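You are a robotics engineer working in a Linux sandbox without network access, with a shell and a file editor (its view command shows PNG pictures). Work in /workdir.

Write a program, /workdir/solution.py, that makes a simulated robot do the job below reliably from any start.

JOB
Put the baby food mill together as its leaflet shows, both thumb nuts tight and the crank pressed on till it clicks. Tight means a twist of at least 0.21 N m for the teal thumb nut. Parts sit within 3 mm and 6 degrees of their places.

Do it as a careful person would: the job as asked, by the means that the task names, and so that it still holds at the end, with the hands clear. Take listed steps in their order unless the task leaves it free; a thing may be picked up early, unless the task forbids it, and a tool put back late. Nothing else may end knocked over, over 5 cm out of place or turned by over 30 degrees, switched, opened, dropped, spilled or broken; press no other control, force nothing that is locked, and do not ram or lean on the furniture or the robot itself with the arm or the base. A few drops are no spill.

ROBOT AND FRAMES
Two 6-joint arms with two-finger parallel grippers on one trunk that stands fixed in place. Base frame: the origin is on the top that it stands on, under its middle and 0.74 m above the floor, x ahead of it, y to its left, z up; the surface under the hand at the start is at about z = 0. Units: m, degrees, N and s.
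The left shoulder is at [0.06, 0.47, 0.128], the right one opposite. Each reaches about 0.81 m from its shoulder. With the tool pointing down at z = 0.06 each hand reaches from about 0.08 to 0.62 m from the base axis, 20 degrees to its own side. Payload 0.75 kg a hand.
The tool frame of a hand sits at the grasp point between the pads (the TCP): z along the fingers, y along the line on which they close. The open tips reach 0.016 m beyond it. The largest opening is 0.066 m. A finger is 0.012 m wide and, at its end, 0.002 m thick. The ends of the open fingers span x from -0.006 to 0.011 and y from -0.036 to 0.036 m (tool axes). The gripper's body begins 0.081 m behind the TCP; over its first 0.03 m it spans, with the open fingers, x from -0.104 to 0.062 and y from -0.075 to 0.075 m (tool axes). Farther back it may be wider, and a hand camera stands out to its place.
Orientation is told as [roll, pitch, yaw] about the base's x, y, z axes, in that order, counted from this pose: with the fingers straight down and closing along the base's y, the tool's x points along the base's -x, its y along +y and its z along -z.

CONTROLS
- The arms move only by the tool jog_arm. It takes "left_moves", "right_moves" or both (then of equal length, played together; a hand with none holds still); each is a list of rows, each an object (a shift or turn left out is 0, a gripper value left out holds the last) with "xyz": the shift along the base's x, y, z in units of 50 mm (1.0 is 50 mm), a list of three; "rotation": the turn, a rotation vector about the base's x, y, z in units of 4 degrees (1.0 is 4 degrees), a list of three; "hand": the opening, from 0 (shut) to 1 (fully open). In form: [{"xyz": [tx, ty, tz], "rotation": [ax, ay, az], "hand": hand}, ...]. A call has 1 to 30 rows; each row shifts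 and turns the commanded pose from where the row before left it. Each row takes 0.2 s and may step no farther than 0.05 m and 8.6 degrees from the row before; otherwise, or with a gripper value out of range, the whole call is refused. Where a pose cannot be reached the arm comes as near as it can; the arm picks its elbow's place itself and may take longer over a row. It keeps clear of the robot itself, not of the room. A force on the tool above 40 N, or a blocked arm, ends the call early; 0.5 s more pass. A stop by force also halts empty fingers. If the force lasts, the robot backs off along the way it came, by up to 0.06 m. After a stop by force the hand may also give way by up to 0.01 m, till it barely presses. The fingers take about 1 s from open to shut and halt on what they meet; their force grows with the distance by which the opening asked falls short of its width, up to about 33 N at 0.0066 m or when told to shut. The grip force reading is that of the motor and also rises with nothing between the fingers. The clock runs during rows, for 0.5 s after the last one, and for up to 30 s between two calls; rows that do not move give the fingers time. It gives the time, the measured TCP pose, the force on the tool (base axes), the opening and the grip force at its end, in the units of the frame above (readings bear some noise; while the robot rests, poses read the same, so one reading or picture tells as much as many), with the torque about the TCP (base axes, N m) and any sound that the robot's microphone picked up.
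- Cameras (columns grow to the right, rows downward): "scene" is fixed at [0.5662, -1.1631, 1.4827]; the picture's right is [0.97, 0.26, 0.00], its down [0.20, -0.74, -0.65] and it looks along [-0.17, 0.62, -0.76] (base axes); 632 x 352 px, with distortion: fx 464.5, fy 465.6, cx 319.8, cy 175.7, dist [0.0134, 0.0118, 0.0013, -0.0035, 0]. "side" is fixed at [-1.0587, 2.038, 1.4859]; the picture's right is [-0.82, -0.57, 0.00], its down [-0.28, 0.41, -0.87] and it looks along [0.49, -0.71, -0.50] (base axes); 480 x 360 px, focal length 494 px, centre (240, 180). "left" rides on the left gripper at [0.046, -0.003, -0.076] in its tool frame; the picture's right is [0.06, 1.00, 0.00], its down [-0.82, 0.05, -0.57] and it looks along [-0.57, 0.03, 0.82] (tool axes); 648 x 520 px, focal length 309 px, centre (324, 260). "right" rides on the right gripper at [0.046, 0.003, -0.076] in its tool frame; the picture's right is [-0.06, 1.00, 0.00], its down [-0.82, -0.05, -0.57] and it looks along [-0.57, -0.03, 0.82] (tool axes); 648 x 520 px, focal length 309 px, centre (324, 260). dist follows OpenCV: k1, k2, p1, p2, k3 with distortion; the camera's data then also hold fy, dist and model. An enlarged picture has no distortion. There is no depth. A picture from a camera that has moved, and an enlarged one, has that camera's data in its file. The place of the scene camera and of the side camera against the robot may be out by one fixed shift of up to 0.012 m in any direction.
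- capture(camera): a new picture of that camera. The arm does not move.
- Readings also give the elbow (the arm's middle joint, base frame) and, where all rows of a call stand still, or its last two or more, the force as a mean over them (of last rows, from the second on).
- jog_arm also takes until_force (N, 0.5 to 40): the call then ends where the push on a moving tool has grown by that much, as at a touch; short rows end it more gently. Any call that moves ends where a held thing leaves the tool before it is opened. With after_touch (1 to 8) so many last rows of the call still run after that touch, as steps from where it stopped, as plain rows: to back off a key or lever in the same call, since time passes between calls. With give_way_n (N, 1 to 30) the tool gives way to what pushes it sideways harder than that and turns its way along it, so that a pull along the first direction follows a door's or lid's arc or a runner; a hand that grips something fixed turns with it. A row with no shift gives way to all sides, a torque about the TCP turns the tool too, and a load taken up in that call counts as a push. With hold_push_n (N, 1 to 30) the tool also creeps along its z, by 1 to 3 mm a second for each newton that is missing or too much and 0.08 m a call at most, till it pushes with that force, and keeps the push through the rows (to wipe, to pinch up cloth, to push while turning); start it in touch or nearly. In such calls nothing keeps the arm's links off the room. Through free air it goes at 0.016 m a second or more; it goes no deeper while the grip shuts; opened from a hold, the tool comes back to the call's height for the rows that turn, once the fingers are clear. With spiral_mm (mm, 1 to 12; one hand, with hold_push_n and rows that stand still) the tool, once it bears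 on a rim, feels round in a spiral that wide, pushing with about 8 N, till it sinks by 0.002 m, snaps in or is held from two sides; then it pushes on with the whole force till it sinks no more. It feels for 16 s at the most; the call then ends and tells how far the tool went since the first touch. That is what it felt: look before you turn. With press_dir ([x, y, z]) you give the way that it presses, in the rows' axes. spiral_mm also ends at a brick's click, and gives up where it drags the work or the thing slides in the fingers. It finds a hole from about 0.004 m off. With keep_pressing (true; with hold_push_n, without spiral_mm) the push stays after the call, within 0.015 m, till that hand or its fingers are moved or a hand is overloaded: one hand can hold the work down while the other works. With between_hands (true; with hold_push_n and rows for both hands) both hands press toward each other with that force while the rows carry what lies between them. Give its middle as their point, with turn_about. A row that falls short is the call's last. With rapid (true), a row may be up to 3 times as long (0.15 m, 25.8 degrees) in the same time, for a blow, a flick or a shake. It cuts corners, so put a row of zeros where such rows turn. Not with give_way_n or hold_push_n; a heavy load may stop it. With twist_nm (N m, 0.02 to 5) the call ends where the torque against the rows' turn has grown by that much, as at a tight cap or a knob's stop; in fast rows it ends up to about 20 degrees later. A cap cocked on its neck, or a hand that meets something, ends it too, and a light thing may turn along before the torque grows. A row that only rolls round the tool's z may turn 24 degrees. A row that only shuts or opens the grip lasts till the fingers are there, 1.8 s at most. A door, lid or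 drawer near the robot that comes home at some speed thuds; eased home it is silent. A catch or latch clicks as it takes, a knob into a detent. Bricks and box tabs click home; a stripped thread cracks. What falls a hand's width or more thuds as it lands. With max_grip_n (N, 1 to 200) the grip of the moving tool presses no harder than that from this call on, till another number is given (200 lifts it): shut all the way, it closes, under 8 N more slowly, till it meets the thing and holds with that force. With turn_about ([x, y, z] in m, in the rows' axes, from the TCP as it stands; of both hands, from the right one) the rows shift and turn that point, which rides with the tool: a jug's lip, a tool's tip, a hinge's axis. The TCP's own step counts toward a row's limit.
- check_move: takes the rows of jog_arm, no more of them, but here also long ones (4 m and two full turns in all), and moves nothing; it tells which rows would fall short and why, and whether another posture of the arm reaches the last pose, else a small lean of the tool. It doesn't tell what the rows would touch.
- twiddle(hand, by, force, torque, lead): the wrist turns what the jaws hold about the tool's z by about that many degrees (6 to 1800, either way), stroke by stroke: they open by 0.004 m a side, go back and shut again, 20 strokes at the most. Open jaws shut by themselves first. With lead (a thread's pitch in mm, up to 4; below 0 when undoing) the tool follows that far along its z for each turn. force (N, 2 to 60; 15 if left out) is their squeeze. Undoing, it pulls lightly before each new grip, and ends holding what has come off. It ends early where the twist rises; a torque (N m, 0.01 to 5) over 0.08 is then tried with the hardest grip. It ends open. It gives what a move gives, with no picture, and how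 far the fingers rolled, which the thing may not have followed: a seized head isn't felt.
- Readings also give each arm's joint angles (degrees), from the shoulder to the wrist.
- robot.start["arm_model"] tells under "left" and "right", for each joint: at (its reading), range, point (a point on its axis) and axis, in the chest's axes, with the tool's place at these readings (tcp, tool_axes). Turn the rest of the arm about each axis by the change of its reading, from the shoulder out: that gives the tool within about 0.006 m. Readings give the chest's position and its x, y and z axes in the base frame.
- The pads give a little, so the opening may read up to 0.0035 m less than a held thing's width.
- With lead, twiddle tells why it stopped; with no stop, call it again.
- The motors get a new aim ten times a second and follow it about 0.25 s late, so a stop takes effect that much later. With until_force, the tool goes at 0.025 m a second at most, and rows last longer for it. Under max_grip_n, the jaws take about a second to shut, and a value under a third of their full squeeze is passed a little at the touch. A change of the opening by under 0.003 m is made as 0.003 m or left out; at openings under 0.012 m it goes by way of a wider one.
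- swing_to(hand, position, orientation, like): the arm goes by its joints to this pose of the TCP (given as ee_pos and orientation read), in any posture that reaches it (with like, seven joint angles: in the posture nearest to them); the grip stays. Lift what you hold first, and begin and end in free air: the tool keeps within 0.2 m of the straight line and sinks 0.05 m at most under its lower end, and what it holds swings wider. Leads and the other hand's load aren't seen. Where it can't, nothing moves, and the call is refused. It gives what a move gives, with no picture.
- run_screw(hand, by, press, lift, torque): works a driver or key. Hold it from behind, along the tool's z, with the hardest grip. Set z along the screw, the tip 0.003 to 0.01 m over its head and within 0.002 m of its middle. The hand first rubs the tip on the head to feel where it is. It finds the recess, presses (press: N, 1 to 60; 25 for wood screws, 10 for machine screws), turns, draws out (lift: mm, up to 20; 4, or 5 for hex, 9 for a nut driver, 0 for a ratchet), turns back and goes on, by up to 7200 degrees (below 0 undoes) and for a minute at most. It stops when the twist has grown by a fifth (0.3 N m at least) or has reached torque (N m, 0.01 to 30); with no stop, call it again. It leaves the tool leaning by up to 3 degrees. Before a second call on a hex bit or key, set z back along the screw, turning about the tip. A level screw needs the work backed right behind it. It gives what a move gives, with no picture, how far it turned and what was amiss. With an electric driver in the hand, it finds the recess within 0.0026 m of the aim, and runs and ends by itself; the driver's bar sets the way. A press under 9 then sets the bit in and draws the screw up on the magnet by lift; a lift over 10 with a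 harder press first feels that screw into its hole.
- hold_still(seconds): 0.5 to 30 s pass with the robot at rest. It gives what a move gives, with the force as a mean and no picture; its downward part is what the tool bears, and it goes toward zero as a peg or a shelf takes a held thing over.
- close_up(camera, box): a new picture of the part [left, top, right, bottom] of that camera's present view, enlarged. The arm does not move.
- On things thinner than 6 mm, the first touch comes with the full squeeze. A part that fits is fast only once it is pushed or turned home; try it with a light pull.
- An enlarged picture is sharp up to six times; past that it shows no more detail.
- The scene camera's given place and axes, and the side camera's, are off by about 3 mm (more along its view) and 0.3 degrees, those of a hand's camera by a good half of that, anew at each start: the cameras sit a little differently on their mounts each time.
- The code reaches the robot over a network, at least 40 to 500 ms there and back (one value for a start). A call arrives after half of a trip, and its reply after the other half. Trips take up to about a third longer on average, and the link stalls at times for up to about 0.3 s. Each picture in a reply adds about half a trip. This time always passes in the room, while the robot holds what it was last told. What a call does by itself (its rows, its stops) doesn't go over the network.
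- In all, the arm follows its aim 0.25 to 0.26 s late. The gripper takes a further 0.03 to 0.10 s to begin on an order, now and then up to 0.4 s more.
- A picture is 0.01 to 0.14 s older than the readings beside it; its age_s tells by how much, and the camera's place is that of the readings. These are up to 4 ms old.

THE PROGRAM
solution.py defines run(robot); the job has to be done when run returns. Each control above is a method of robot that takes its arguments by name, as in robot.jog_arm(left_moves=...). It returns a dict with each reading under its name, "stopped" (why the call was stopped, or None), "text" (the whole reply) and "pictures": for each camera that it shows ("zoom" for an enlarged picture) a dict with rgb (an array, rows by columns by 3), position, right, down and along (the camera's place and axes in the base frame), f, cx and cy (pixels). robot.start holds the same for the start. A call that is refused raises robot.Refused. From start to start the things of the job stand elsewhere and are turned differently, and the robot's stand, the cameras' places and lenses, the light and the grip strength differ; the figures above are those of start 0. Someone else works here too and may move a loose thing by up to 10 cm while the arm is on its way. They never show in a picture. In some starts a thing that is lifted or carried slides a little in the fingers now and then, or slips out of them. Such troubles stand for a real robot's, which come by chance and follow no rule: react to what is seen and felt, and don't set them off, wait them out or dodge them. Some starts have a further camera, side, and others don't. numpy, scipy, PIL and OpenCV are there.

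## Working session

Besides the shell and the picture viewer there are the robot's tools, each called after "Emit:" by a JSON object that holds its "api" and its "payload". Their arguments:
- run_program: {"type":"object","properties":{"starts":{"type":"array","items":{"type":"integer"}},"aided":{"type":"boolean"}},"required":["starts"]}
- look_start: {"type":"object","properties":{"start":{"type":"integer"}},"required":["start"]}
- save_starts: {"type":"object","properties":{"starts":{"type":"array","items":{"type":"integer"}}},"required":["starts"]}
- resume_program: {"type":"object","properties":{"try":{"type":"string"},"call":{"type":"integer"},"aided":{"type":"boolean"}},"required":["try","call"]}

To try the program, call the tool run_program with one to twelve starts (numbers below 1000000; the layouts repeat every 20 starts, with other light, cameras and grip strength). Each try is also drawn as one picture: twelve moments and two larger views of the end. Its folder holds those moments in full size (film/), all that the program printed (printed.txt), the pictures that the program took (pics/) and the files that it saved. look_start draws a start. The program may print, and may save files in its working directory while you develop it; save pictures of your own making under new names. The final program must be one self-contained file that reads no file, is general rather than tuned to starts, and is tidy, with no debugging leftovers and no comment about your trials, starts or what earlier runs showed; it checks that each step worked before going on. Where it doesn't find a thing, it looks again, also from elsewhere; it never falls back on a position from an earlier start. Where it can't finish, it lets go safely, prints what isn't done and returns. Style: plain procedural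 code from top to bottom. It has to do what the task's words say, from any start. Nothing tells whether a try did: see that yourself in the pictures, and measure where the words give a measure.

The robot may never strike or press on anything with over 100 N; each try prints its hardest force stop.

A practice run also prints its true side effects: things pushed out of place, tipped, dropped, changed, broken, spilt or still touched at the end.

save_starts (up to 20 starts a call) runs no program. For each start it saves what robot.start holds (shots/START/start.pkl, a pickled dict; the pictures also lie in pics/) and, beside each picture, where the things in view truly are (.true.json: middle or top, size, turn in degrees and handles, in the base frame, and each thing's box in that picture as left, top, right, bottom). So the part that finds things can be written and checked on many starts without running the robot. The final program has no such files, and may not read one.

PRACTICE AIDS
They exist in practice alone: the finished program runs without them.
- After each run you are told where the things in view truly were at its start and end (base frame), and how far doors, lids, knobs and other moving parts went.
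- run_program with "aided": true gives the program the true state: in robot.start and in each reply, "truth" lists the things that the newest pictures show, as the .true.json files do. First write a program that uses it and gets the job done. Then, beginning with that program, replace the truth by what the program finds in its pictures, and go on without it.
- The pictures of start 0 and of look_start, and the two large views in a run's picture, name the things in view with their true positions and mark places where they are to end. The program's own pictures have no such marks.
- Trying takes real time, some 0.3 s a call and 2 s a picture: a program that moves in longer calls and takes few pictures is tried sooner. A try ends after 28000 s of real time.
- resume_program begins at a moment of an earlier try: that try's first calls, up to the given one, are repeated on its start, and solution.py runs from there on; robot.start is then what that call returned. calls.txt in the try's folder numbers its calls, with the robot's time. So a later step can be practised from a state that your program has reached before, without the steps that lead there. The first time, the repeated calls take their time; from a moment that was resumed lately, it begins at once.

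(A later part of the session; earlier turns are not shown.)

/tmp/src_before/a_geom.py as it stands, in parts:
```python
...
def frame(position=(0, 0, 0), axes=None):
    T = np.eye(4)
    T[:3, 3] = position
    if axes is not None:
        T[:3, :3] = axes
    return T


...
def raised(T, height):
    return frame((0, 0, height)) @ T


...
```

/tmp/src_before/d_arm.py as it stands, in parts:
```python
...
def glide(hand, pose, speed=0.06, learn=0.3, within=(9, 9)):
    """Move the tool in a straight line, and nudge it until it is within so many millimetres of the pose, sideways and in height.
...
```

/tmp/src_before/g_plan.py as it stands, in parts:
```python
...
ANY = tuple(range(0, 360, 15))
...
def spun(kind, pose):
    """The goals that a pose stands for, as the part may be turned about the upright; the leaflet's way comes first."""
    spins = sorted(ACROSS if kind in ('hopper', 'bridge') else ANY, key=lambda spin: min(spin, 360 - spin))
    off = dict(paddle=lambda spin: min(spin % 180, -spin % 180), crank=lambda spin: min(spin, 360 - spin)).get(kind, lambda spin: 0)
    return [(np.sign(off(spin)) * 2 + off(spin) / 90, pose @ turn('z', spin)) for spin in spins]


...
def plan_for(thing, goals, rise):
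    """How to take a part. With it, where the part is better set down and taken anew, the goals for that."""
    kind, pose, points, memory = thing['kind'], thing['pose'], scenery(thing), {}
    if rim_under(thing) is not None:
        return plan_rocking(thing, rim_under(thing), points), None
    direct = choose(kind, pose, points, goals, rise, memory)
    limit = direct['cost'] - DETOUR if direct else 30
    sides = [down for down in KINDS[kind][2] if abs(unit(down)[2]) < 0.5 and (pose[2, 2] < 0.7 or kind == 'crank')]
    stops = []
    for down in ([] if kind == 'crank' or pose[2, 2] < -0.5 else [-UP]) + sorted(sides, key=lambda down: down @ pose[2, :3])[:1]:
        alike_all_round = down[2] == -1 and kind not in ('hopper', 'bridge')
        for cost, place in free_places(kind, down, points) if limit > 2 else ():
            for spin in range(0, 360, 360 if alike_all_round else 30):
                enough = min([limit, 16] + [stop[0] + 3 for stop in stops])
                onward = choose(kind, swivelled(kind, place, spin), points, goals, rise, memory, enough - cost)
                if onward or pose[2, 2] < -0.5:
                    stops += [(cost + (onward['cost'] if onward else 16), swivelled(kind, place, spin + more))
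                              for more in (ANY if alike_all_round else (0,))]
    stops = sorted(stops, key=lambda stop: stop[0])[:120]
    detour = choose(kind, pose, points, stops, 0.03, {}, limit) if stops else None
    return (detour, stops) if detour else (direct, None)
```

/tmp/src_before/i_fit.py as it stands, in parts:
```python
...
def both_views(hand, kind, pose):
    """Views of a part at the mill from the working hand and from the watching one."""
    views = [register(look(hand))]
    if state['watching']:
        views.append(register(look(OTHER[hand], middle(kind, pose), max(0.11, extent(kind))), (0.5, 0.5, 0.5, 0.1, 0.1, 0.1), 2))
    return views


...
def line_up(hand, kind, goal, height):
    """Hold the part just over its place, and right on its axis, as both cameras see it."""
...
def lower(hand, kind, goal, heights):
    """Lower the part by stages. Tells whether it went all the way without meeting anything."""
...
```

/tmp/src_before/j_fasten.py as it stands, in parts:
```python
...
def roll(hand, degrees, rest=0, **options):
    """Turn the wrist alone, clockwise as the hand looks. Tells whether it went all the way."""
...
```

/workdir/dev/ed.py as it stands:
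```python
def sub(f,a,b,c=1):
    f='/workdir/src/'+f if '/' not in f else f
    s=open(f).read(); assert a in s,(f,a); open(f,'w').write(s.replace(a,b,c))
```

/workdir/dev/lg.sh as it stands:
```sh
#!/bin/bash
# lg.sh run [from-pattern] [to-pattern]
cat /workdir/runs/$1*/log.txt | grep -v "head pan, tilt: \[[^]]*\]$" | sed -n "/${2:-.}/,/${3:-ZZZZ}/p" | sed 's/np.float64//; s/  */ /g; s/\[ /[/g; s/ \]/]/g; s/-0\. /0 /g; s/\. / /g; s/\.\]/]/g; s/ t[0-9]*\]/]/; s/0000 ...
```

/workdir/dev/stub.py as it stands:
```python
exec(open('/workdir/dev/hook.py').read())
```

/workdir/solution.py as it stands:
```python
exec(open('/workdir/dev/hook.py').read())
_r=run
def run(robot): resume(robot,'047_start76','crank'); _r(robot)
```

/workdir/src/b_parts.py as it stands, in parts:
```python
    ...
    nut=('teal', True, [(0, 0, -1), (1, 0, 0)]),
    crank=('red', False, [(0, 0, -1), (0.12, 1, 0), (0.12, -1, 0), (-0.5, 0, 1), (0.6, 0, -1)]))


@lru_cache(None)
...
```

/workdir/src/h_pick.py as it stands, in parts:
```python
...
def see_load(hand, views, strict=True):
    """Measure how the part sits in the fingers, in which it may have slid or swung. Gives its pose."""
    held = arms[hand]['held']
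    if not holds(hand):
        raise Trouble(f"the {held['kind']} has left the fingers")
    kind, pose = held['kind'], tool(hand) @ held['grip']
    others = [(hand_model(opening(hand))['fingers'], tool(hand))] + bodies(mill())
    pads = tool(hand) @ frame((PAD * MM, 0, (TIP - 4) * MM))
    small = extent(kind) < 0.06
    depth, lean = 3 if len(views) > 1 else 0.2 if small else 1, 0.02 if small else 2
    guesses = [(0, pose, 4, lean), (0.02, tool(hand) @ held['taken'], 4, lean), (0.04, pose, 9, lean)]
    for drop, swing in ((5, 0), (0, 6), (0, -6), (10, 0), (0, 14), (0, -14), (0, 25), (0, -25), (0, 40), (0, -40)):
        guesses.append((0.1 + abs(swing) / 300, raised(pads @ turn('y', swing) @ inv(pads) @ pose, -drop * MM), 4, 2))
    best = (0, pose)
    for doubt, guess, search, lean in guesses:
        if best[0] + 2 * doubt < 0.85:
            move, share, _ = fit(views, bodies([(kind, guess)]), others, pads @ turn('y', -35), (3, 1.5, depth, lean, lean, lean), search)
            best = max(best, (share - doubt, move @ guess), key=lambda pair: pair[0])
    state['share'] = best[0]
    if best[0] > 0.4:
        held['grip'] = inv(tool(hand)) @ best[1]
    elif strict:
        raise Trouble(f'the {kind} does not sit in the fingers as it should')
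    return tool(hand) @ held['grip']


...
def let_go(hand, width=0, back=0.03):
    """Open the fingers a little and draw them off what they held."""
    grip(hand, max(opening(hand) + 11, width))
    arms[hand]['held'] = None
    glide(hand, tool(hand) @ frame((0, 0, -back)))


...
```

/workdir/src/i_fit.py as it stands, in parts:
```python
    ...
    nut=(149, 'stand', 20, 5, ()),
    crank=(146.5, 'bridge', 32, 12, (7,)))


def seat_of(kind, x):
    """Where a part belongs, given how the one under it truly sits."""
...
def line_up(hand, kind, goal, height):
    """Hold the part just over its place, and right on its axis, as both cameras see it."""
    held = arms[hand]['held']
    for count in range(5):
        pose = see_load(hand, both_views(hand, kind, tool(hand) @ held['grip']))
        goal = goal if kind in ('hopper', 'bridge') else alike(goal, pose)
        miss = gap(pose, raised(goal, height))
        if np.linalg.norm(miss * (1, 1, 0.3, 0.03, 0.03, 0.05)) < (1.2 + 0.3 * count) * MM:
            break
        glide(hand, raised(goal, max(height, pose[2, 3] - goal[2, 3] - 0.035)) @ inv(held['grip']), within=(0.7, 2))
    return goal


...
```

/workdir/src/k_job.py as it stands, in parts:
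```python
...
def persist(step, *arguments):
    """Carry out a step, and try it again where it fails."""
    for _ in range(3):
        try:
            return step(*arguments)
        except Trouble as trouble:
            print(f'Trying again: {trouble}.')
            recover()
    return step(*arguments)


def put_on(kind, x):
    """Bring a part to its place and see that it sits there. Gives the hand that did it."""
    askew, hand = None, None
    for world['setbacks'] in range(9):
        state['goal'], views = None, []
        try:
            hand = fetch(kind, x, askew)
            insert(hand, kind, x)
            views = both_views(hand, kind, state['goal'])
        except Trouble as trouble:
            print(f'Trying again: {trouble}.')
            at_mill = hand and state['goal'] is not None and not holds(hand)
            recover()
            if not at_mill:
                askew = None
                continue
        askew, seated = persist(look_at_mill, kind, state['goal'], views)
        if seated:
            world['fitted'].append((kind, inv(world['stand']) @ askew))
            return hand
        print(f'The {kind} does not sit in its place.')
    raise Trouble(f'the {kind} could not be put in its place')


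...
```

```bash
cd /workdir; grep -E "left the fingers|has left|held thing|thud|leaves" runs/0[34]*/log.txt | cut -c1-200 | head -30; for r in 047_start60 047_start74; do dev/lg.sh $r | grep -B7 -A8 -m1 -E "thud|left the|no longer|slip" | cut -c1-140; echo; done
```

```text
runs/035_start2/log.txt:[c250 v108 t83] jog_arm head pan, tilt: [2.3, 58.8] heard: thud stopped in row 18 (right hand): the held thing left the tool; the commanded pose is now the measured one
runs/035_start3/log.txt:[c555 v219 t157] jog_arm heard: thud stopped in row 10 (left hand): the held thing left the tool; the commanded pose is now the measured one
runs/038_start41/log.txt:[c133 v56 t32] jog_arm stopped in row 4 (right hand): the held thing left the tool; the commanded pose is now the measured one
runs/038_start41/log.txt:[c138 v58 t32] !! see_load the sieve has left the fingers
runs/038_start41/log.txt:[c138 v58 t32] PRINT Trying again: the sieve has left the fingers.
runs/038_start42/log.txt:[c205 v84 t46] jog_arm heard: thud stopped in row 15 (right hand): the held thing left the tool; the commanded pose is now the measured one
runs/038_start42/log.txt:[c239 v96 t56] jog_arm heard: thud stopped in row 14 (right hand): the held thing left the tool; the commanded pose is now the measured one
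runs/038_start42/log.txt:[c272 v107 t67] jog_arm heard: thud, thud stopped in row 15 (right hand): the held thing left the tool; the commanded pose is now the measured one
runs/038_start42/log.txt:[c332 v130 t81] jog_arm heard: thud, thud stops so far: 1 stopped in row 7 (right hand): the held thing left the tool; the commanded pose is now the measured one
runs/038_start42/log.txt:[c354 v136 t84] jog_arm heard: thud stops so far: 1 stopped in row 15 (right hand): the held thing left the tool; the commanded pose is now the measured one
runs/038_start42/log.txt:[c389 v148 t92] jog_arm heard: thud stops so far: 1 stopped in row 14 (right hand): the held thing left the tool; the commanded pose is now the measured one
runs/038_start42/log.txt:[c430 v164 t104] jog_arm heard: thud stops so far: 1 stopped in row 3 (left hand): the held thing left the tool; the commanded pose is now the measured one
runs/038_start43/log.txt:[c566 v169 t126] jog_arm stopped in row 5 (left hand): the held thing left the tool; the commanded pose is now the measured one
runs/038_start43/log.txt:[c567 v170 t126] !! see_load the crank has left the fingers
runs/038_start43/log.txt:[c567 v170 t126] PRINT Trying again: the crank has left the fingers.
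runs/038_start44/log.txt:[c60 v24 t24] jog_arm heard: thud stopped in row 26 (left hand): the held thing left the tool; the commanded pose is now the measured one
runs/038_start50/log.txt:[c136 v53 t32] jog_arm stopped in row 5 (right hand): the held thing left the tool; the commanded pose is now the measured one
runs/038_start50/log.txt:[c137 v54 t32] !! see_load the sieve has left the fingers
runs/038_start50/log.txt:[c137 v54 t32] PRINT Trying again: the sieve has left the fingers.
runs/038_start52/log.txt:[c57 v23 t19] jog_arm stopped in row 5 (left hand): the held thing left the tool; the commanded pose is now the measured one
runs/038_start52/log.txt:[c58 v24 t19] !! see_load the cup has left the fingers
runs/038_start52/log.txt:[c58 v24 t19] PRINT Trying again: the cup has left the fingers.
runs/047_start60/log.txt:[c160 v64 t40] jog_arm heard: thud stopped in row 5 (right hand): the held thing left the tool; the commanded pose is now the measured one
runs/047_start74/log.txt:[c576 v172 t87] jog_arm stopped in row 8 (left hand): the held thing left the tool; the commanded pose is now the measured one
[c150 v62] sharpen 0.95 [346.7 -338.7 7.1] [-0.02 0.01 1]
[c151 v62] glide r [-0.2 1 0.1 -0.2 0.1 0.1] F [-1 -1 -0]
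[c152 v63] sharpen 0.95 [346.9 -339.1 7.3] [-0.02 0.01 1]
[c156 v63] glide r [0.3 -1.4 0.2 0 0.2 0.3] F [-2 -1 0]
[c157 v63] grip r 0 -> 12.7 32.8
[c158 v63] glide r [1.3 0.2 2.1 0.1 -0.2 -0.1] F [0 0 -2]
[c159 v64] load 0.94 slid [0.8 1.1 -0.6 -0.3 -0.6 0.2] at [406.8 48.2 27.1 -0.4 1.5 91.8]
[c160 v64] jog_arm heard: thud stopped in row 5 (right hand): the held thing left the tool; the commanded pose is now the measured one
[c160 v64] !! travel the right hand was stopped on its way
[c160 v64] PRINT Trying again: the right hand was stopped on its way.
[c161 v64] grip r 46 -> 46.199999999999996 0.1
[c162 v64] glide r [0 0.4 2.3 0 -0.3 0] F [0 1 -1]
[c167 v66] sight_at_mill sieve 1 0 share 0.02 [0.7 0.5 79 0 0 -0] True
[c171 v68] sight_at_mill sieve 1 0.13 share 0.38 [2.4 1 81.7 1.7 -5 -0.2] True
[c175 v70] sight_at_mill sieve 1 0 share 0.0 [0.7 0.5 79 0 0 -0] True
[c175 v70] PRINT The sieve does not sit in its place.

[c566 v170] sharpen 0.97 [284.1 353.3 13.6] [-0.12 0.99 -0.04]
[c567 v170] glide l [-0.9 -1.1 -2.1 0.3 0.1 -0.1] F [-1 0 0]
[c568 v171] sharpen 0.98 [284 353 13.6] [-0.12 0.99 -0.05]
[c572 v171] glide l [-0.5 0.2 -1.2 0.2 0.3 -0.2] F [0 0 6]
[c573 v171] grip l 0 -> 14.4 33.0
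[c574 v171] glide l [1.4 -0.5 0 0 -0.5 0.1] F [1 0 -1]
[c575 v172] load 0.94 slid [-0.1 -0.4 0 -0.2 -0.1 0.1] at [-281.7 -41.3 46.8 23.9 112 102.7]
[c576 v172] jog_arm stopped in row 8 (left hand): the held thing left the tool; the commanded pose is now the measured one
[c576 v172] !! travel the left hand was stopped on its way
[c576 v172] PRINT Trying again: the left hand was stopped on its way.
[c577 v172] grip l 46 -> 46.1 0.1
[c578 v172] glide l [0.6 0.2 2.3 -0.1 -0.4 0] F [0 0 -1]
[c581 v173] register l 0.76 [0.6 -1.4 0.5 -0.1 0.2 -1]
[c582 v174] sight_at_mill crank 1 0.06 share 0.03 [2.1 0.3 147.3 -0.2 0.4 -0.2] True
[c585 v175] register r 0.8 [0.8 -1.3 0.2 0.1 0 -0.7]
[c586 v176] sight_at_mill crank 1 0.01 share 0.08 [-0.3 0.7 147.5 0.4 -0.6 -1.5] True
```

```bash
cd /workdir; cat > /tmp/e1.py <<'EOF'
exec(open('/workdir/dev/ed.py').read())
sub('i_fit.py','''    for _ in range(3):
        goal = state['goal'] = line_up(hand, kind, state['goal'], (entry + 4.5) * MM)
        if lower(hand, kind, goal, stages + (2, -1)):
            if see_load(hand, both_views(hand, kind, goal), strict=False)[2, 3] - goal[2, 3] < 4.5 * MM:
                return let_go(hand)
        glide(hand, raised(goal, (entry + 5) * MM) @ inv(arms[hand]['held']['grip']), 0.04, 0)
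    world['failed'].append(goal @ inv(arms[hand]['held']['grip']))
''','''    for offset, following in zip(PROBES, np.roll(PROBES, -1, 0)):
        aim = line_up(hand, kind, frame(offset) @ state['goal'], (entry + 4.5) * MM)
        goal = state['goal'] = frame(-offset) @ aim
        if lower(hand, kind, aim, stages + (2, -1)):
            if see_load(hand, both_views(hand, kind, goal), strict=False)[2, 3] - goal[2, 3] < 4.5 * MM:
                return let_go(hand)
        glide(hand, raised(frame(following) @ goal, (entry + 5) * MM) @ inv(arms[hand]['held']['grip']), 0.04, 0)
    world['failed'].append(goal @ inv(arms[hand]['held']['grip']))
''')
sub('i_fit.py','''    crank=(146.5, 'bridge', 32, 12, (7,)))
''','''    crank=(146.5, 'bridge', 32, 12, (7,)))
# Where a part is tried, from its seat, as long as it does not go in.
PROBES = np.array([(0, 0, 0), (-0.8, -0.8, 0), (0.8, 0.8, 0), (-0.8, 0.8, 0), (0.8, -0.8, 0)]) * MM
''')
sub('k_job.py','''            world['fitted'].append((kind, inv(world['stand']) @ askew))
''','''            seat = inv(world['stand']) @ askew
            world['fitted'].append((kind, frame(seat[:3, 3] * UP) if kind in ON_POSTS else seat))
''')
sub('g_plan.py',"ACROSS if kind in ('hopper', 'bridge') else ANY","ACROSS if kind in ON_POSTS else ANY")
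sub('g_plan.py',"kind not in ('hopper', 'bridge')","kind not in ON_POSTS")
sub('i_fit.py',"goal if kind in ('hopper', 'bridge') else","goal if kind in ON_POSTS else")
sub('b_parts.py',"""(0.6, 0, -1)]))
""","""(0.6, 0, -1)]))
ON_POSTS = ('hopper', 'bridge')
""")
sub('h_pick.py',"    state['share'] = best[0]\n","")
EOF
python /tmp/e1.py; cat > dev/build.sh <<'EOF'
#!/bin/bash
cd /workdir; cat src/*.py > solution.py; python -m py_compile solution.py && wc -l solution.py; rm -rf __pycache__
EOF
chmod +x dev/build.sh; dev/build.sh; head -5 solution.py; grep -n "'hopper', 'bridge'" solution.py
```

```text
1840 solution.py
from functools import lru_cache
from itertools import product
from math import acos, atan2, cos, hypot, sin

import cv2
208:ON_POSTS = ('hopper', 'bridge')
```

Emit:
{"api": "run_program", "payload": {"starts": [80,81,83,86,88,90,93,96,97,99]}}

```text
start 80: the program ran to its end; ended at 1846 s after 625 calls; force stops 0; side effects: none; picture: runs/050_start80/film.png
truly, at the start (base frame, m): food mill stand middle [0.295, 0.07, 0.077], turned -90.0 degrees; green catch cup middle [0.27, 0.27, 0.028], turned -90.0 degrees; orange mill hopper middle [0.385, 0.325, 0.033], turned -90.0 degrees; sieve disc middle [0.342, -0.337, 0.009], turned 27.0 degrees; yellow mill paddle middle [0.407, -0.293, 0.042], turned -91.0 degrees; green spacer sleeve middle [0.343, -0.248, 0.016], turned 99.0 degrees; cream mill bridge middle [0.26, -0.185, 0.01], turned -90.0 degrees; teal thumb nut middle [0.33, -0.185, 0.012], turned -90.0 degrees; teal thumb nut middle [0.08, -0.212, 0.008], turned -130.0 degrees; red mill crank middle [0.227, 0.437, 0.017], turned 125.0 degrees; paddle tray middle [0.335, -0.185, 0.01], turned -90.0 degrees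; hopper tray middle [0.335, 0.325, 0.01], turned -90.0 degrees; food mill leaflet middle [0.599, 0.223, 0.133], turned -88.0 degrees
truly, at the end (base frame, m): food mill stand middle [0.293, 0.07, 0.077], turned -90.0 degrees; green catch cup middle [0.293, 0.07, 0.042], turned -91.0 degrees; orange mill hopper middle [0.293, 0.071, 0.101], turned -90.0 degrees; sieve disc middle [0.292, 0.072, 0.087], turned 104.0 degrees; yellow mill paddle middle [0.292, 0.071, 0.121], turned -89.0 degrees; cream mill bridge middle [0.293, 0.07, 0.135], turned -91.0 degrees; teal thumb nut middle [0.292, -0.002, 0.149], turned -78.0 degrees; teal thumb nut middle [0.294, 0.142, 0.149], turned -145.0 degrees; red mill crank middle [0.244, 0.492, 0.013], turned 96.0 degrees; hopper tray middle [0.335, 0.325, 0.01], turned -90.0 degrees; paddle tray middle [0.335, -0.185, 0.01], turned -90.0 degrees; food mill leaflet middle [0.599, 0.223, 0.133], turned -88.0 degrees
Trying again: the left hand was stopped on its way.
The crank does not sit in its place.
Trying again: no hand finds a way to take the crank.
Trying again: no hand finds a way to take the crank.
Trying again: no hand finds a way to take the crank.
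Trying again: no hand finds a way to take the crank.
Trying again: no hand finds a way to take the crank.
Trying again: no hand finds a way to take the crank.
Trying again: no hand finds a way to take the crank.
Trying again: no hand finds a way to take the crank.
Giving up: the crank could not be put in its place. Not done: crank.

start 81: the program ran to its end; ended at 712 s after 448 calls; force stops 4, the hardest at 47 N; side effects: none; picture: runs/050_start81/film.png
truly, at the start (base frame, m): food mill stand middle [0.295, 0.02, 0.077], turned -90.0 degrees; green catch cup middle [0.277, 0.432, 0.024], turned -123.0 degrees; orange mill hopper middle [0.385, 0.275, 0.033], turned -90.0 degrees; sieve disc middle [0.367, -0.259, 0.013], turned -88.0 degrees; yellow mill paddle middle [0.413, -0.385, 0.038], turned -96.0 degrees; green spacer sleeve middle [0.396, -0.325, 0.016], turned -18.0 degrees; cream mill bridge middle [0.26, -0.235, 0.01], turned -90.0 degrees; teal thumb nut middle [0.106, -0.264, 0.008], turned 98.0 degrees; teal thumb nut middle [0.321, -0.37, 0.008], turned 167.0 degrees; red mill crank middle [0.22, 0.31, 0.017], turned -161.0 degrees; food mill leaflet middle [0.588, 0.139, 0.133], turned -88.0 degrees; hopper tray middle [0.335, 0.275, 0.01], turned -90.0 degrees; paddle tray middle [0.335, -0.235, 0.01], turned -90.0 degrees
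truly, at the end (base frame, m): food mill stand middle [0.323, 0.015, 0.077], turned -69.0 degrees; green catch cup middle [0.323, 0.016, 0.042], turned -161.0 degrees; orange mill hopper middle [0.324, 0.015, 0.101], turned -69.0 degrees; sieve disc middle [0.323, 0.015, 0.088], turned -17.0 degrees; yellow mill paddle middle [0.323, 0.015, 0.121], turned -67.0 degrees; green spacer sleeve middle [0.323, 0.016, 0.115], turned 15.0 degrees; cream mill bridge middle [0.323, 0.015, 0.135], turned -70.0 degrees; teal thumb nut middle [0.349, -0.053, 0.149], turned 88.0 degrees; teal thumb nut middle [0.298, 0.082, 0.156], turned -148.0 degrees; red mill crank middle [0.22, 0.31, 0.017], turned -161.0 degrees; hopper tray middle [0.335, 0.275, 0.01], turned -90.0 degrees; paddle tray middle [0.335, -0.235, 0.01], turned -90.0 degrees; cake tray middle [0.295, -0.325, -0.164], turned -90.0 degrees; food mill leaflet middle [0.588, 0.139, 0.133], turned -88.0 degrees
Trying again: the right hand was stopped on its way.
Trying again: the right hand was stopped on its way.
Trying again: the right hand was stopped on its way.
Giving up: the right hand was stopped on its way. Not done: nut, crank.

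start 83: the program ran to its end; ended at 1001 s after 599 calls; force stops 0; side effects: none; picture: runs/050_start83/film.png
truly, at the start (base frame, m): food mill stand middle [0.295, 0.07, 0.077], turned -90.0 degrees; green catch cup middle [0.27, 0.27, 0.028], turned -90.0 degrees; orange mill hopper middle [0.385, 0.325, 0.033], turned -90.0 degrees; sieve disc middle [0.405, -0.13, 0.013], turned -90.0 degrees; yellow mill paddle middle [0.47, -0.299, 0.038], turned 45.0 degrees; green spacer sleeve middle [0.223, -0.13, 0.016], turned -89.0 degrees; cream mill bridge middle [0.311, -0.261, 0.01], turned -18.0 degrees; teal thumb nut middle [0.301, -0.188, 0.012], turned -113.0 degrees; teal thumb nut middle [0.302, -0.358, 0.008], turned 135.0 degrees; red mill crank middle [0.253, 0.365, 0.014], turned 88.0 degrees; paddle tray middle [0.335, -0.185, 0.01], turned -90.0 degrees; food mill leaflet middle [0.599, 0.181, 0.133], turned -93.0 degrees; hopper tray middle [0.335, 0.325, 0.01], turned -90.0 degrees
truly, at the end (base frame, m): food mill stand middle [0.293, 0.069, 0.077], turned -91.0 degrees; green catch cup middle [0.292, 0.069, 0.042], turned -91.0 degrees; orange mill hopper middle [0.292, 0.068, 0.1], turned -91.0 degrees; sieve disc middle [0.292, 0.067, 0.087], turned -93.0 degrees; yellow mill paddle middle [0.292, 0.068, 0.121], turned 89.0 degrees; green spacer sleeve middle [0.292, 0.068, 0.115], turned -52.0 degrees; cream mill bridge middle [0.292, 0.068, 0.135], turned 89.0 degrees; teal thumb nut middle [0.291, -0.003, 0.149], turned -75.0 degrees; teal thumb nut middle [0.294, 0.141, 0.149], turned 175.0 degrees; red mill crank middle [0.304, 0.057, 0.167], turned -44.0 degrees; hopper tray middle [0.335, 0.325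, 0.01], turned -90.0 degrees; paddle tray middle [0.326, -0.147, 0.01], turned -91.0 degrees; food mill leaflet middle [0.599, 0.181, 0.133], turned -93.0 degrees
The mill is put together.

start 86: the program ran to its end; ended at 987 s after 599 calls; force stops 1, the hardest at 40 N; side effects: none; picture: runs/050_start86/film.png
truly, at the start (base frame, m): food mill stand middle [0.295, 0.07, 0.077], turned -90.0 degrees; green catch cup middle [0.27, 0.27, 0.028], turned -90.0 degrees; orange mill hopper middle [0.385, 0.325, 0.033], turned -90.0 degrees; sieve disc middle [0.421, -0.125, 0.013], turned 30.0 degrees; yellow mill paddle middle [0.428, -0.293, 0.042], turned -126.0 degrees; green spacer sleeve middle [0.33, -0.125, 0.016], turned -90.0 degrees; cream mill bridge middle [0.26, -0.185, 0.01], turned -90.0 degrees; teal thumb nut middle [0.33, -0.185, 0.012], turned -90.0 degrees; teal thumb nut middle [0.33, -0.245, 0.012], turned -90.0 degrees; red mill crank middle [0.216, 0.479, 0.01], turned 4.0 degrees; paddle tray middle [0.335, -0.185, 0.01], turned -90.0 degrees; food mill leaflet middle [0.588, 0.181, 0.133], turned -91.0 degrees; hopper tray middle [0.335, 0.325, 0.01], turned -90.0 degrees
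truly, at the end (base frame, m): food mill stand middle [0.292, 0.069, 0.077], turned -91.0 degrees; green catch cup middle [0.294, 0.069, 0.042], turned -91.0 degrees; orange mill hopper middle [0.292, 0.069, 0.1], turned -91.0 degrees; sieve disc middle [0.291, 0.069, 0.087], turned 31.0 degrees; yellow mill paddle middle [0.291, 0.069, 0.121], turned -90.0 degrees; green spacer sleeve middle [0.291, 0.07, 0.115], turned -89.0 degrees; cream mill bridge middle [0.292, 0.07, 0.135], turned -91.0 degrees; teal thumb nut middle [0.291, -0.003, 0.149], turned -124.0 degrees; teal thumb nut middle [0.293, 0.141, 0.149], turned -89.0 degrees; red mill crank middle [0.303, 0.058, 0.167], turned -43.0 degrees; hopper tray middle [0.335, 0.325, 0.01], turned -90.0 degrees; paddle tray middle [0.335, -0.185, 0.01], turned -90.0 degrees; food mill leaflet middle [0.588, 0.181, 0.133], turned -91.0 degrees
Trying again: the fingers do not get round the crank.
The mill is put together.

start 88: the program ran to its end; ended at 1043 s after 580 calls; force stops 0; side effects: none; picture: runs/050_start88/film.png
truly, at the start (base frame, m): food mill stand middle [0.295, 0.07, 0.077], turned -90.0 degrees; green catch cup middle [0.27, 0.27, 0.028], turned -90.0 degrees; orange mill hopper middle [0.385, 0.325, 0.033], turned -90.0 degrees; sieve disc middle [0.388, -0.128, 0.013], turned -171.0 degrees; yellow mill paddle middle [0.435, -0.216, 0.042], turned 125.0 degrees; green spacer sleeve middle [0.391, -0.328, 0.012], turned -159.0 degrees; cream mill bridge middle [0.26, -0.185, 0.01], turned -90.0 degrees; teal thumb nut middle [0.237, -0.331, 0.008], turned -180.0 degrees; teal thumb nut middle [0.128, -0.195, 0.008], turned 37.0 degrees; red mill crank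 middle [0.221, 0.449, 0.015], turned -42.0 degrees; paddle tray middle [0.335, -0.185, 0.01], turned -90.0 degrees; food mill leaflet middle [0.59, 0.243, 0.133], turned -94.0 degrees; hopper tray middle [0.335, 0.325, 0.01], turned -90.0 degrees
truly, at the end (base frame, m): food mill stand middle [0.296, 0.072, 0.077], turned -89.0 degrees; green catch cup middle [0.296, 0.071, 0.042], turned -89.0 degrees; orange mill hopper middle [0.296, 0.072, 0.1], turned -89.0 degrees; sieve disc middle [0.296, 0.073, 0.087], turned 173.0 degrees; yellow mill paddle middle [0.296, 0.072, 0.121], turned 91.0 degrees; green spacer sleeve middle [0.296, 0.073, 0.115], turned -113.0 degrees; cream mill bridge middle [0.296, 0.072, 0.135], turned -89.0 degrees; teal thumb nut middle [0.294, 0.144, 0.149], turned -137.0 degrees; teal thumb nut middle [0.297, 0.0, 0.149], turned 40.0 degrees; red mill crank middle [0.311, 0.069, 0.167], turned -12.0 degrees; hopper tray middle [0.335, 0.325, 0.01], turned -90.0 degrees; paddle tray middle [0.335, -0.185, 0.01], turned -90.0 degrees; food mill leaflet middle [0.59, 0.243, 0.133], turned -94.0 degrees
The mill is put together.

start 90: the program ran to its end; ended at 1205 s after 601 calls; force stops 0; side effects: none; picture: runs/050_start90/film.png
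truly, at the start (base frame, m): food mill stand middle [0.245, 0.02, 0.077], turned -90.0 degrees; green catch cup middle [0.22, 0.22, 0.028], turned -90.0 degrees; orange mill hopper middle [0.335, 0.275, 0.033], turned -90.0 degrees; sieve disc middle [0.355, -0.18, 0.013], turned -90.0 degrees; yellow mill paddle middle [0.425, -0.344, 0.007], turned -31.0 degrees; green spacer sleeve middle [0.36, -0.25, 0.016], turned 38.0 degrees; cream mill bridge middle [0.21, -0.235, 0.01], turned -90.0 degrees; teal thumb nut middle [0.28, -0.383, 0.008], turned -171.0 degrees; teal thumb nut middle [0.28, -0.295, 0.012], turned -90.0 degrees; red mill crank middle [0.229, 0.435, 0.01], turned -163.0 degrees; paddle tray middle [0.285, -0.235, 0.01], turned -90.0 degrees; food mill leaflet middle [0.533, 0.149, 0.133], turned -90.0 degrees; hopper tray middle [0.285, 0.275, 0.01], turned -90.0 degrees
truly, at the end (base frame, m): food mill stand middle [0.245, 0.018, 0.077], turned -91.0 degrees; green catch cup middle [0.245, 0.018, 0.042], turned -91.0 degrees; orange mill hopper middle [0.245, 0.018, 0.1], turned -91.0 degrees; sieve disc middle [0.246, 0.018, 0.087], turned -82.0 degrees; yellow mill paddle middle [0.246, 0.018, 0.121], turned 102.0 degrees; green spacer sleeve middle [0.247, 0.018, 0.115], turned 64.0 degrees; cream mill bridge middle [0.245, 0.018, 0.135], turned -91.0 degrees; teal thumb nut middle [0.246, 0.09, 0.149], turned -146.0 degrees; teal thumb nut middle [0.244, -0.054, 0.149], turned -90.0 degrees; red mill crank middle [0.235, 0.006, 0.167], turned -134.0 degrees; hopper tray middle [0.285, 0.275, 0.01], turned -90.0 degrees; paddle tray middle [0.285, -0.234, 0.01], turned -90.0 degrees; food mill leaflet middle [0.533, 0.149, 0.133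], turned -90.0 degrees
The mill is put together.

start 93: the program ran to its end; ended at 893 s after 561 calls; force stops 0; side effects: none; picture: runs/050_start93/film.png
truly, at the start (base frame, m): food mill stand middle [0.245, 0.02, 0.077], turned -90.0 degrees; green catch cup middle [0.225, 0.24, 0.028], turned -90.0 degrees; orange mill hopper middle [0.34, 0.295, 0.033], turned -90.0 degrees; sieve disc middle [0.355, -0.18, 0.013], turned -90.0 degrees; yellow mill paddle middle [0.385, -0.282, 0.042], turned 130.0 degrees; green spacer sleeve middle [0.292, -0.224, 0.016], turned 119.0 degrees; cream mill bridge middle [0.064, -0.233, 0.006], turned 76.0 degrees; teal thumb nut middle [0.242, -0.383, 0.008], turned -105.0 degrees; teal thumb nut middle [0.198, -0.251, 0.012], turned -134.0 degrees; red mill crank middle [0.225, 0.349, 0.027], turned -90.0 degrees; paddle tray middle [0.285, -0.235, 0.01], turned -90.0 degrees; food mill leaflet middle [0.534, 0.128, 0.133], turned -90.0 degrees; hopper tray middle [0.29, 0.295, 0.01], turned -90.0 degrees
truly, at the end (base frame, m): food mill stand middle [0.245, 0.021, 0.077], turned -90.0 degrees; green catch cup middle [0.246, 0.02, 0.042], turned -87.0 degrees; orange mill hopper middle [0.246, 0.022, 0.101], turned -90.0 degrees; sieve disc middle [0.246, 0.021, 0.087], turned -40.0 degrees; yellow mill paddle middle [0.246, 0.021, 0.121], turned 90.0 degrees; green spacer sleeve middle [0.246, 0.022, 0.115], turned 145.0 degrees; cream mill bridge middle [0.246, 0.022, 0.135], turned 90.0 degrees; teal thumb nut middle [0.245, 0.093, 0.149], turned -19.0 degrees; teal thumb nut middle [0.246, -0.051, 0.149], turned -148.0 degrees; red mill crank middle [0.246, 0.005, 0.167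], turned -90.0 degrees; hopper tray middle [0.29, 0.295, 0.01], turned -90.0 degrees; paddle tray middle [0.285, -0.235, 0.01], turned -90.0 degrees; food mill leaflet middle [0.534, 0.128, 0.133], turned -90.0 degrees
The mill is put together.

start 96: the program ran to its end; ended at 1069 s after 589 calls; force stops 0; side effects: none; picture: runs/050_start96/film.png
truly, at the start (base frame, m): food mill stand middle [0.295, 0.07, 0.077], turned -90.0 degrees; green catch cup middle [0.27, 0.27, 0.028], turned -90.0 degrees; orange mill hopper middle [0.385, 0.325, 0.033], turned -90.0 degrees; sieve disc middle [0.405, -0.13, 0.013], turned -90.0 degrees; yellow mill paddle middle [0.451, -0.221, 0.042], turned 98.0 degrees; green spacer sleeve middle [0.483, -0.16, 0.012], turned -103.0 degrees; cream mill bridge middle [0.26, -0.185, 0.01], turned -90.0 degrees; teal thumb nut middle [0.317, -0.177, 0.012], turned 101.0 degrees; teal thumb nut middle [0.33, -0.245, 0.012], turned -90.0 degrees; red mill crank middle [0.218, 0.459, 0.01], turned 27.0 degrees; paddle tray middle [0.335, -0.185, 0.01], turned -90.0 degrees; food mill leaflet middle [0.598, 0.197, 0.133], turned -94.0 degrees; hopper tray middle [0.335, 0.325, 0.01], turned -90.0 degrees
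truly, at the end (base frame, m): food mill stand middle [0.294, 0.07, 0.077], turned -91.0 degrees; green catch cup middle [0.294, 0.069, 0.042], turned -90.0 degrees; orange mill hopper middle [0.295, 0.071, 0.1], turned -91.0 degrees; sieve disc middle [0.295, 0.071, 0.087], turned -97.0 degrees; yellow mill paddle middle [0.295, 0.071, 0.121], turned 84.0 degrees; green spacer sleeve middle [0.295, 0.071, 0.115], turned -29.0 degrees; cream mill bridge middle [0.294, 0.071, 0.135], turned -91.0 degrees; teal thumb nut middle [0.293, -0.002, 0.149], turned 105.0 degrees; teal thumb nut middle [0.295, 0.142, 0.149], turned -58.0 degrees; red mill crank middle [0.306, 0.06, 0.167], turned -44.0 degrees; hopper tray middle [0.335, 0.325, 0.01], turned -90.0 degrees; paddle tray middle [0.335, -0.185, 0.01], turned -90.0 degrees; food mill leaflet middle [0.598, 0.197, 0.133], turned -94.0 degrees
The mill is put together.

start 97: the program ran to its end; ended at 877 s after 564 calls; force stops 0; side effects: none; picture: runs/050_start97/film.png
truly, at the start (base frame, m): food mill stand middle [0.295, 0.07, 0.077], turned -90.0 degrees; green catch cup middle [0.27, 0.27, 0.028], turned -90.0 degrees; orange mill hopper middle [0.385, 0.325, 0.033], turned -90.0 degrees; sieve disc middle [0.429, -0.16, 0.013], turned 76.0 degrees; yellow mill paddle middle [0.497, -0.353, 0.007], turned 32.0 degrees; green spacer sleeve middle [0.386, -0.224, 0.016], turned -92.0 degrees; cream mill bridge middle [0.294, -0.276, 0.01], turned 176.0 degrees; teal thumb nut middle [0.33, -0.185, 0.012], turned -90.0 degrees; teal thumb nut middle [0.307, -0.333, 0.008], turned -63.0 degrees; red mill crank middle [0.27, 0.379, 0.027], turned -90.0 degrees; food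 mill leaflet middle [0.578, 0.216, 0.133], turned -90.0 degrees; paddle tray middle [0.335, -0.185, 0.01], turned -90.0 degrees; hopper tray middle [0.335, 0.325, 0.01], turned -90.0 degrees
truly, at the end (base frame, m): food mill stand middle [0.296, 0.065, 0.077], turned -93.0 degrees; green catch cup middle [0.296, 0.066, 0.042], turned -93.0 degrees; orange mill hopper middle [0.296, 0.064, 0.101], turned -93.0 degrees; sieve disc middle [0.296, 0.064, 0.087], turned 102.0 degrees; yellow mill paddle middle [0.296, 0.064, 0.121], turned 87.0 degrees; green spacer sleeve middle [0.296, 0.064, 0.115], turned 40.0 degrees; cream mill bridge middle [0.296, 0.065, 0.135], turned -93.0 degrees; teal thumb nut middle [0.292, -0.007, 0.149], turned -26.0 degrees; teal thumb nut middle [0.299, 0.137, 0.149], turned -42.0 degrees; red mill crank middle [0.296, 0.048, 0.167], turned -90.0 degrees; hopper tray middle [0.335, 0.325, 0.01], turned -90.0 degrees; paddle tray middle [0.335, -0.185, 0.01], turned -90.0 degrees; food mill leaflet middle [0.578, 0.216, 0.133], turned -90.0 degrees
The mill is put together.

start 99: the program ran to its end; ended at 873 s after 558 calls; force stops 0; side effects: none; picture: runs/050_start99/film.png
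truly, at the start (base frame, m): food mill stand middle [0.295, 0.07, 0.077], turned -90.0 degrees; green catch cup middle [0.27, 0.27, 0.028], turned -90.0 degrees; orange mill hopper middle [0.385, 0.325, 0.033], turned -90.0 degrees; sieve disc middle [0.405, -0.13, 0.013], turned -90.0 degrees; yellow mill paddle middle [0.391, -0.263, 0.042], turned 162.0 degrees; green spacer sleeve middle [0.383, -0.334, 0.012], turned 140.0 degrees; cream mill bridge middle [0.26, -0.185, 0.01], turned -90.0 degrees; teal thumb nut middle [0.33, -0.185, 0.012], turned -90.0 degrees; teal thumb nut middle [0.332, -0.335, 0.008], turned -99.0 degrees; red mill crank middle [0.295, 0.476, 0.01], turned -4.0 degrees; paddle tray middle [0.335, -0.185, 0.01], turned -90.0 degrees; food mill leaflet middle [0.594, 0.204, 0.133], turned -86.0 degrees; hopper tray middle [0.335, 0.325, 0.01], turned -90.0 degrees
truly, at the end (base frame, m): food mill stand middle [0.292, 0.069, 0.077], turned -93.0 degrees; green catch cup middle [0.293, 0.068, 0.042], turned -93.0 degrees; orange mill hopper middle [0.292, 0.069, 0.1], turned -93.0 degrees; sieve disc middle [0.293, 0.069, 0.087], turned -95.0 degrees; yellow mill paddle middle [0.293, 0.069, 0.121], turned -93.0 degrees; green spacer sleeve middle [0.293, 0.069, 0.115], turned -177.0 degrees; cream mill bridge middle [0.292, 0.069, 0.135], turned -93.0 degrees; teal thumb nut middle [0.289, -0.003, 0.149], turned -110.0 degrees; teal thumb nut middle [0.296, 0.141, 0.149], turned -50.0 degrees; red mill crank middle [0.304, 0.058, 0.167], turned -47.0 degrees; hopper tray middle [0.335, 0.325, 0.01], turned -90.0 degrees; paddle tray middle [0.335, -0.185, 0.01], turned -90.0 degrees; food mill leaflet middle [0.594, 0.204,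 0.133], turned -86.0 degrees
The mill is put together.
```

```bash
cd /workdir; d=runs/050_start81; ls $d; ls $d/pics | tail -12 | tr '\n' ' '; tail -32 $d/calls.txt | cut -c1-200; cp dev/stub.py solution.py
```

```text
calls.txt
film
film.png
pics
printed.txt
solution.py
474_left.json 474_left.png 475_zoom.json 475_zoom.png 478_left.json 478_left.png 479_zoom.json 479_zoom.png 482_left.json 482_left.png 483_zoom.json 483_zoom.png 417 660.5 s capture
418 666.2 s jog_arm
419 666.3 s capture
420 671.5 s jog_arm
421 671.6 s capture
422 672.2 s capture
423 672.6 s close_up
424 674.5 s jog_arm
425 675.3 s jog_arm
426 676.2 s jog_arm
427 677.1 s jog_arm
428 677.3 s capture
429 677.8 s close_up
430 679.6 s jog_arm
431 680.9 s jog_arm
432 681.0 s capture
433 681.5 s close_up
434 682.9 s jog_arm
435 684.6 s jog_arm
436 684.7 s capture
437 685.2 s close_up
438 686.9 s jog_arm
439 694.2 s jog_arm
440 696.4 s jog_arm
441 697.5 s jog_arm
442 698.9 s jog_arm
443 700.0 s jog_arm
444 701.5 s jog_arm
445 702.7 s jog_arm
446 704.2 s jog_arm
447 707.9 s jog_arm
448 712.0 s jog_arm
```

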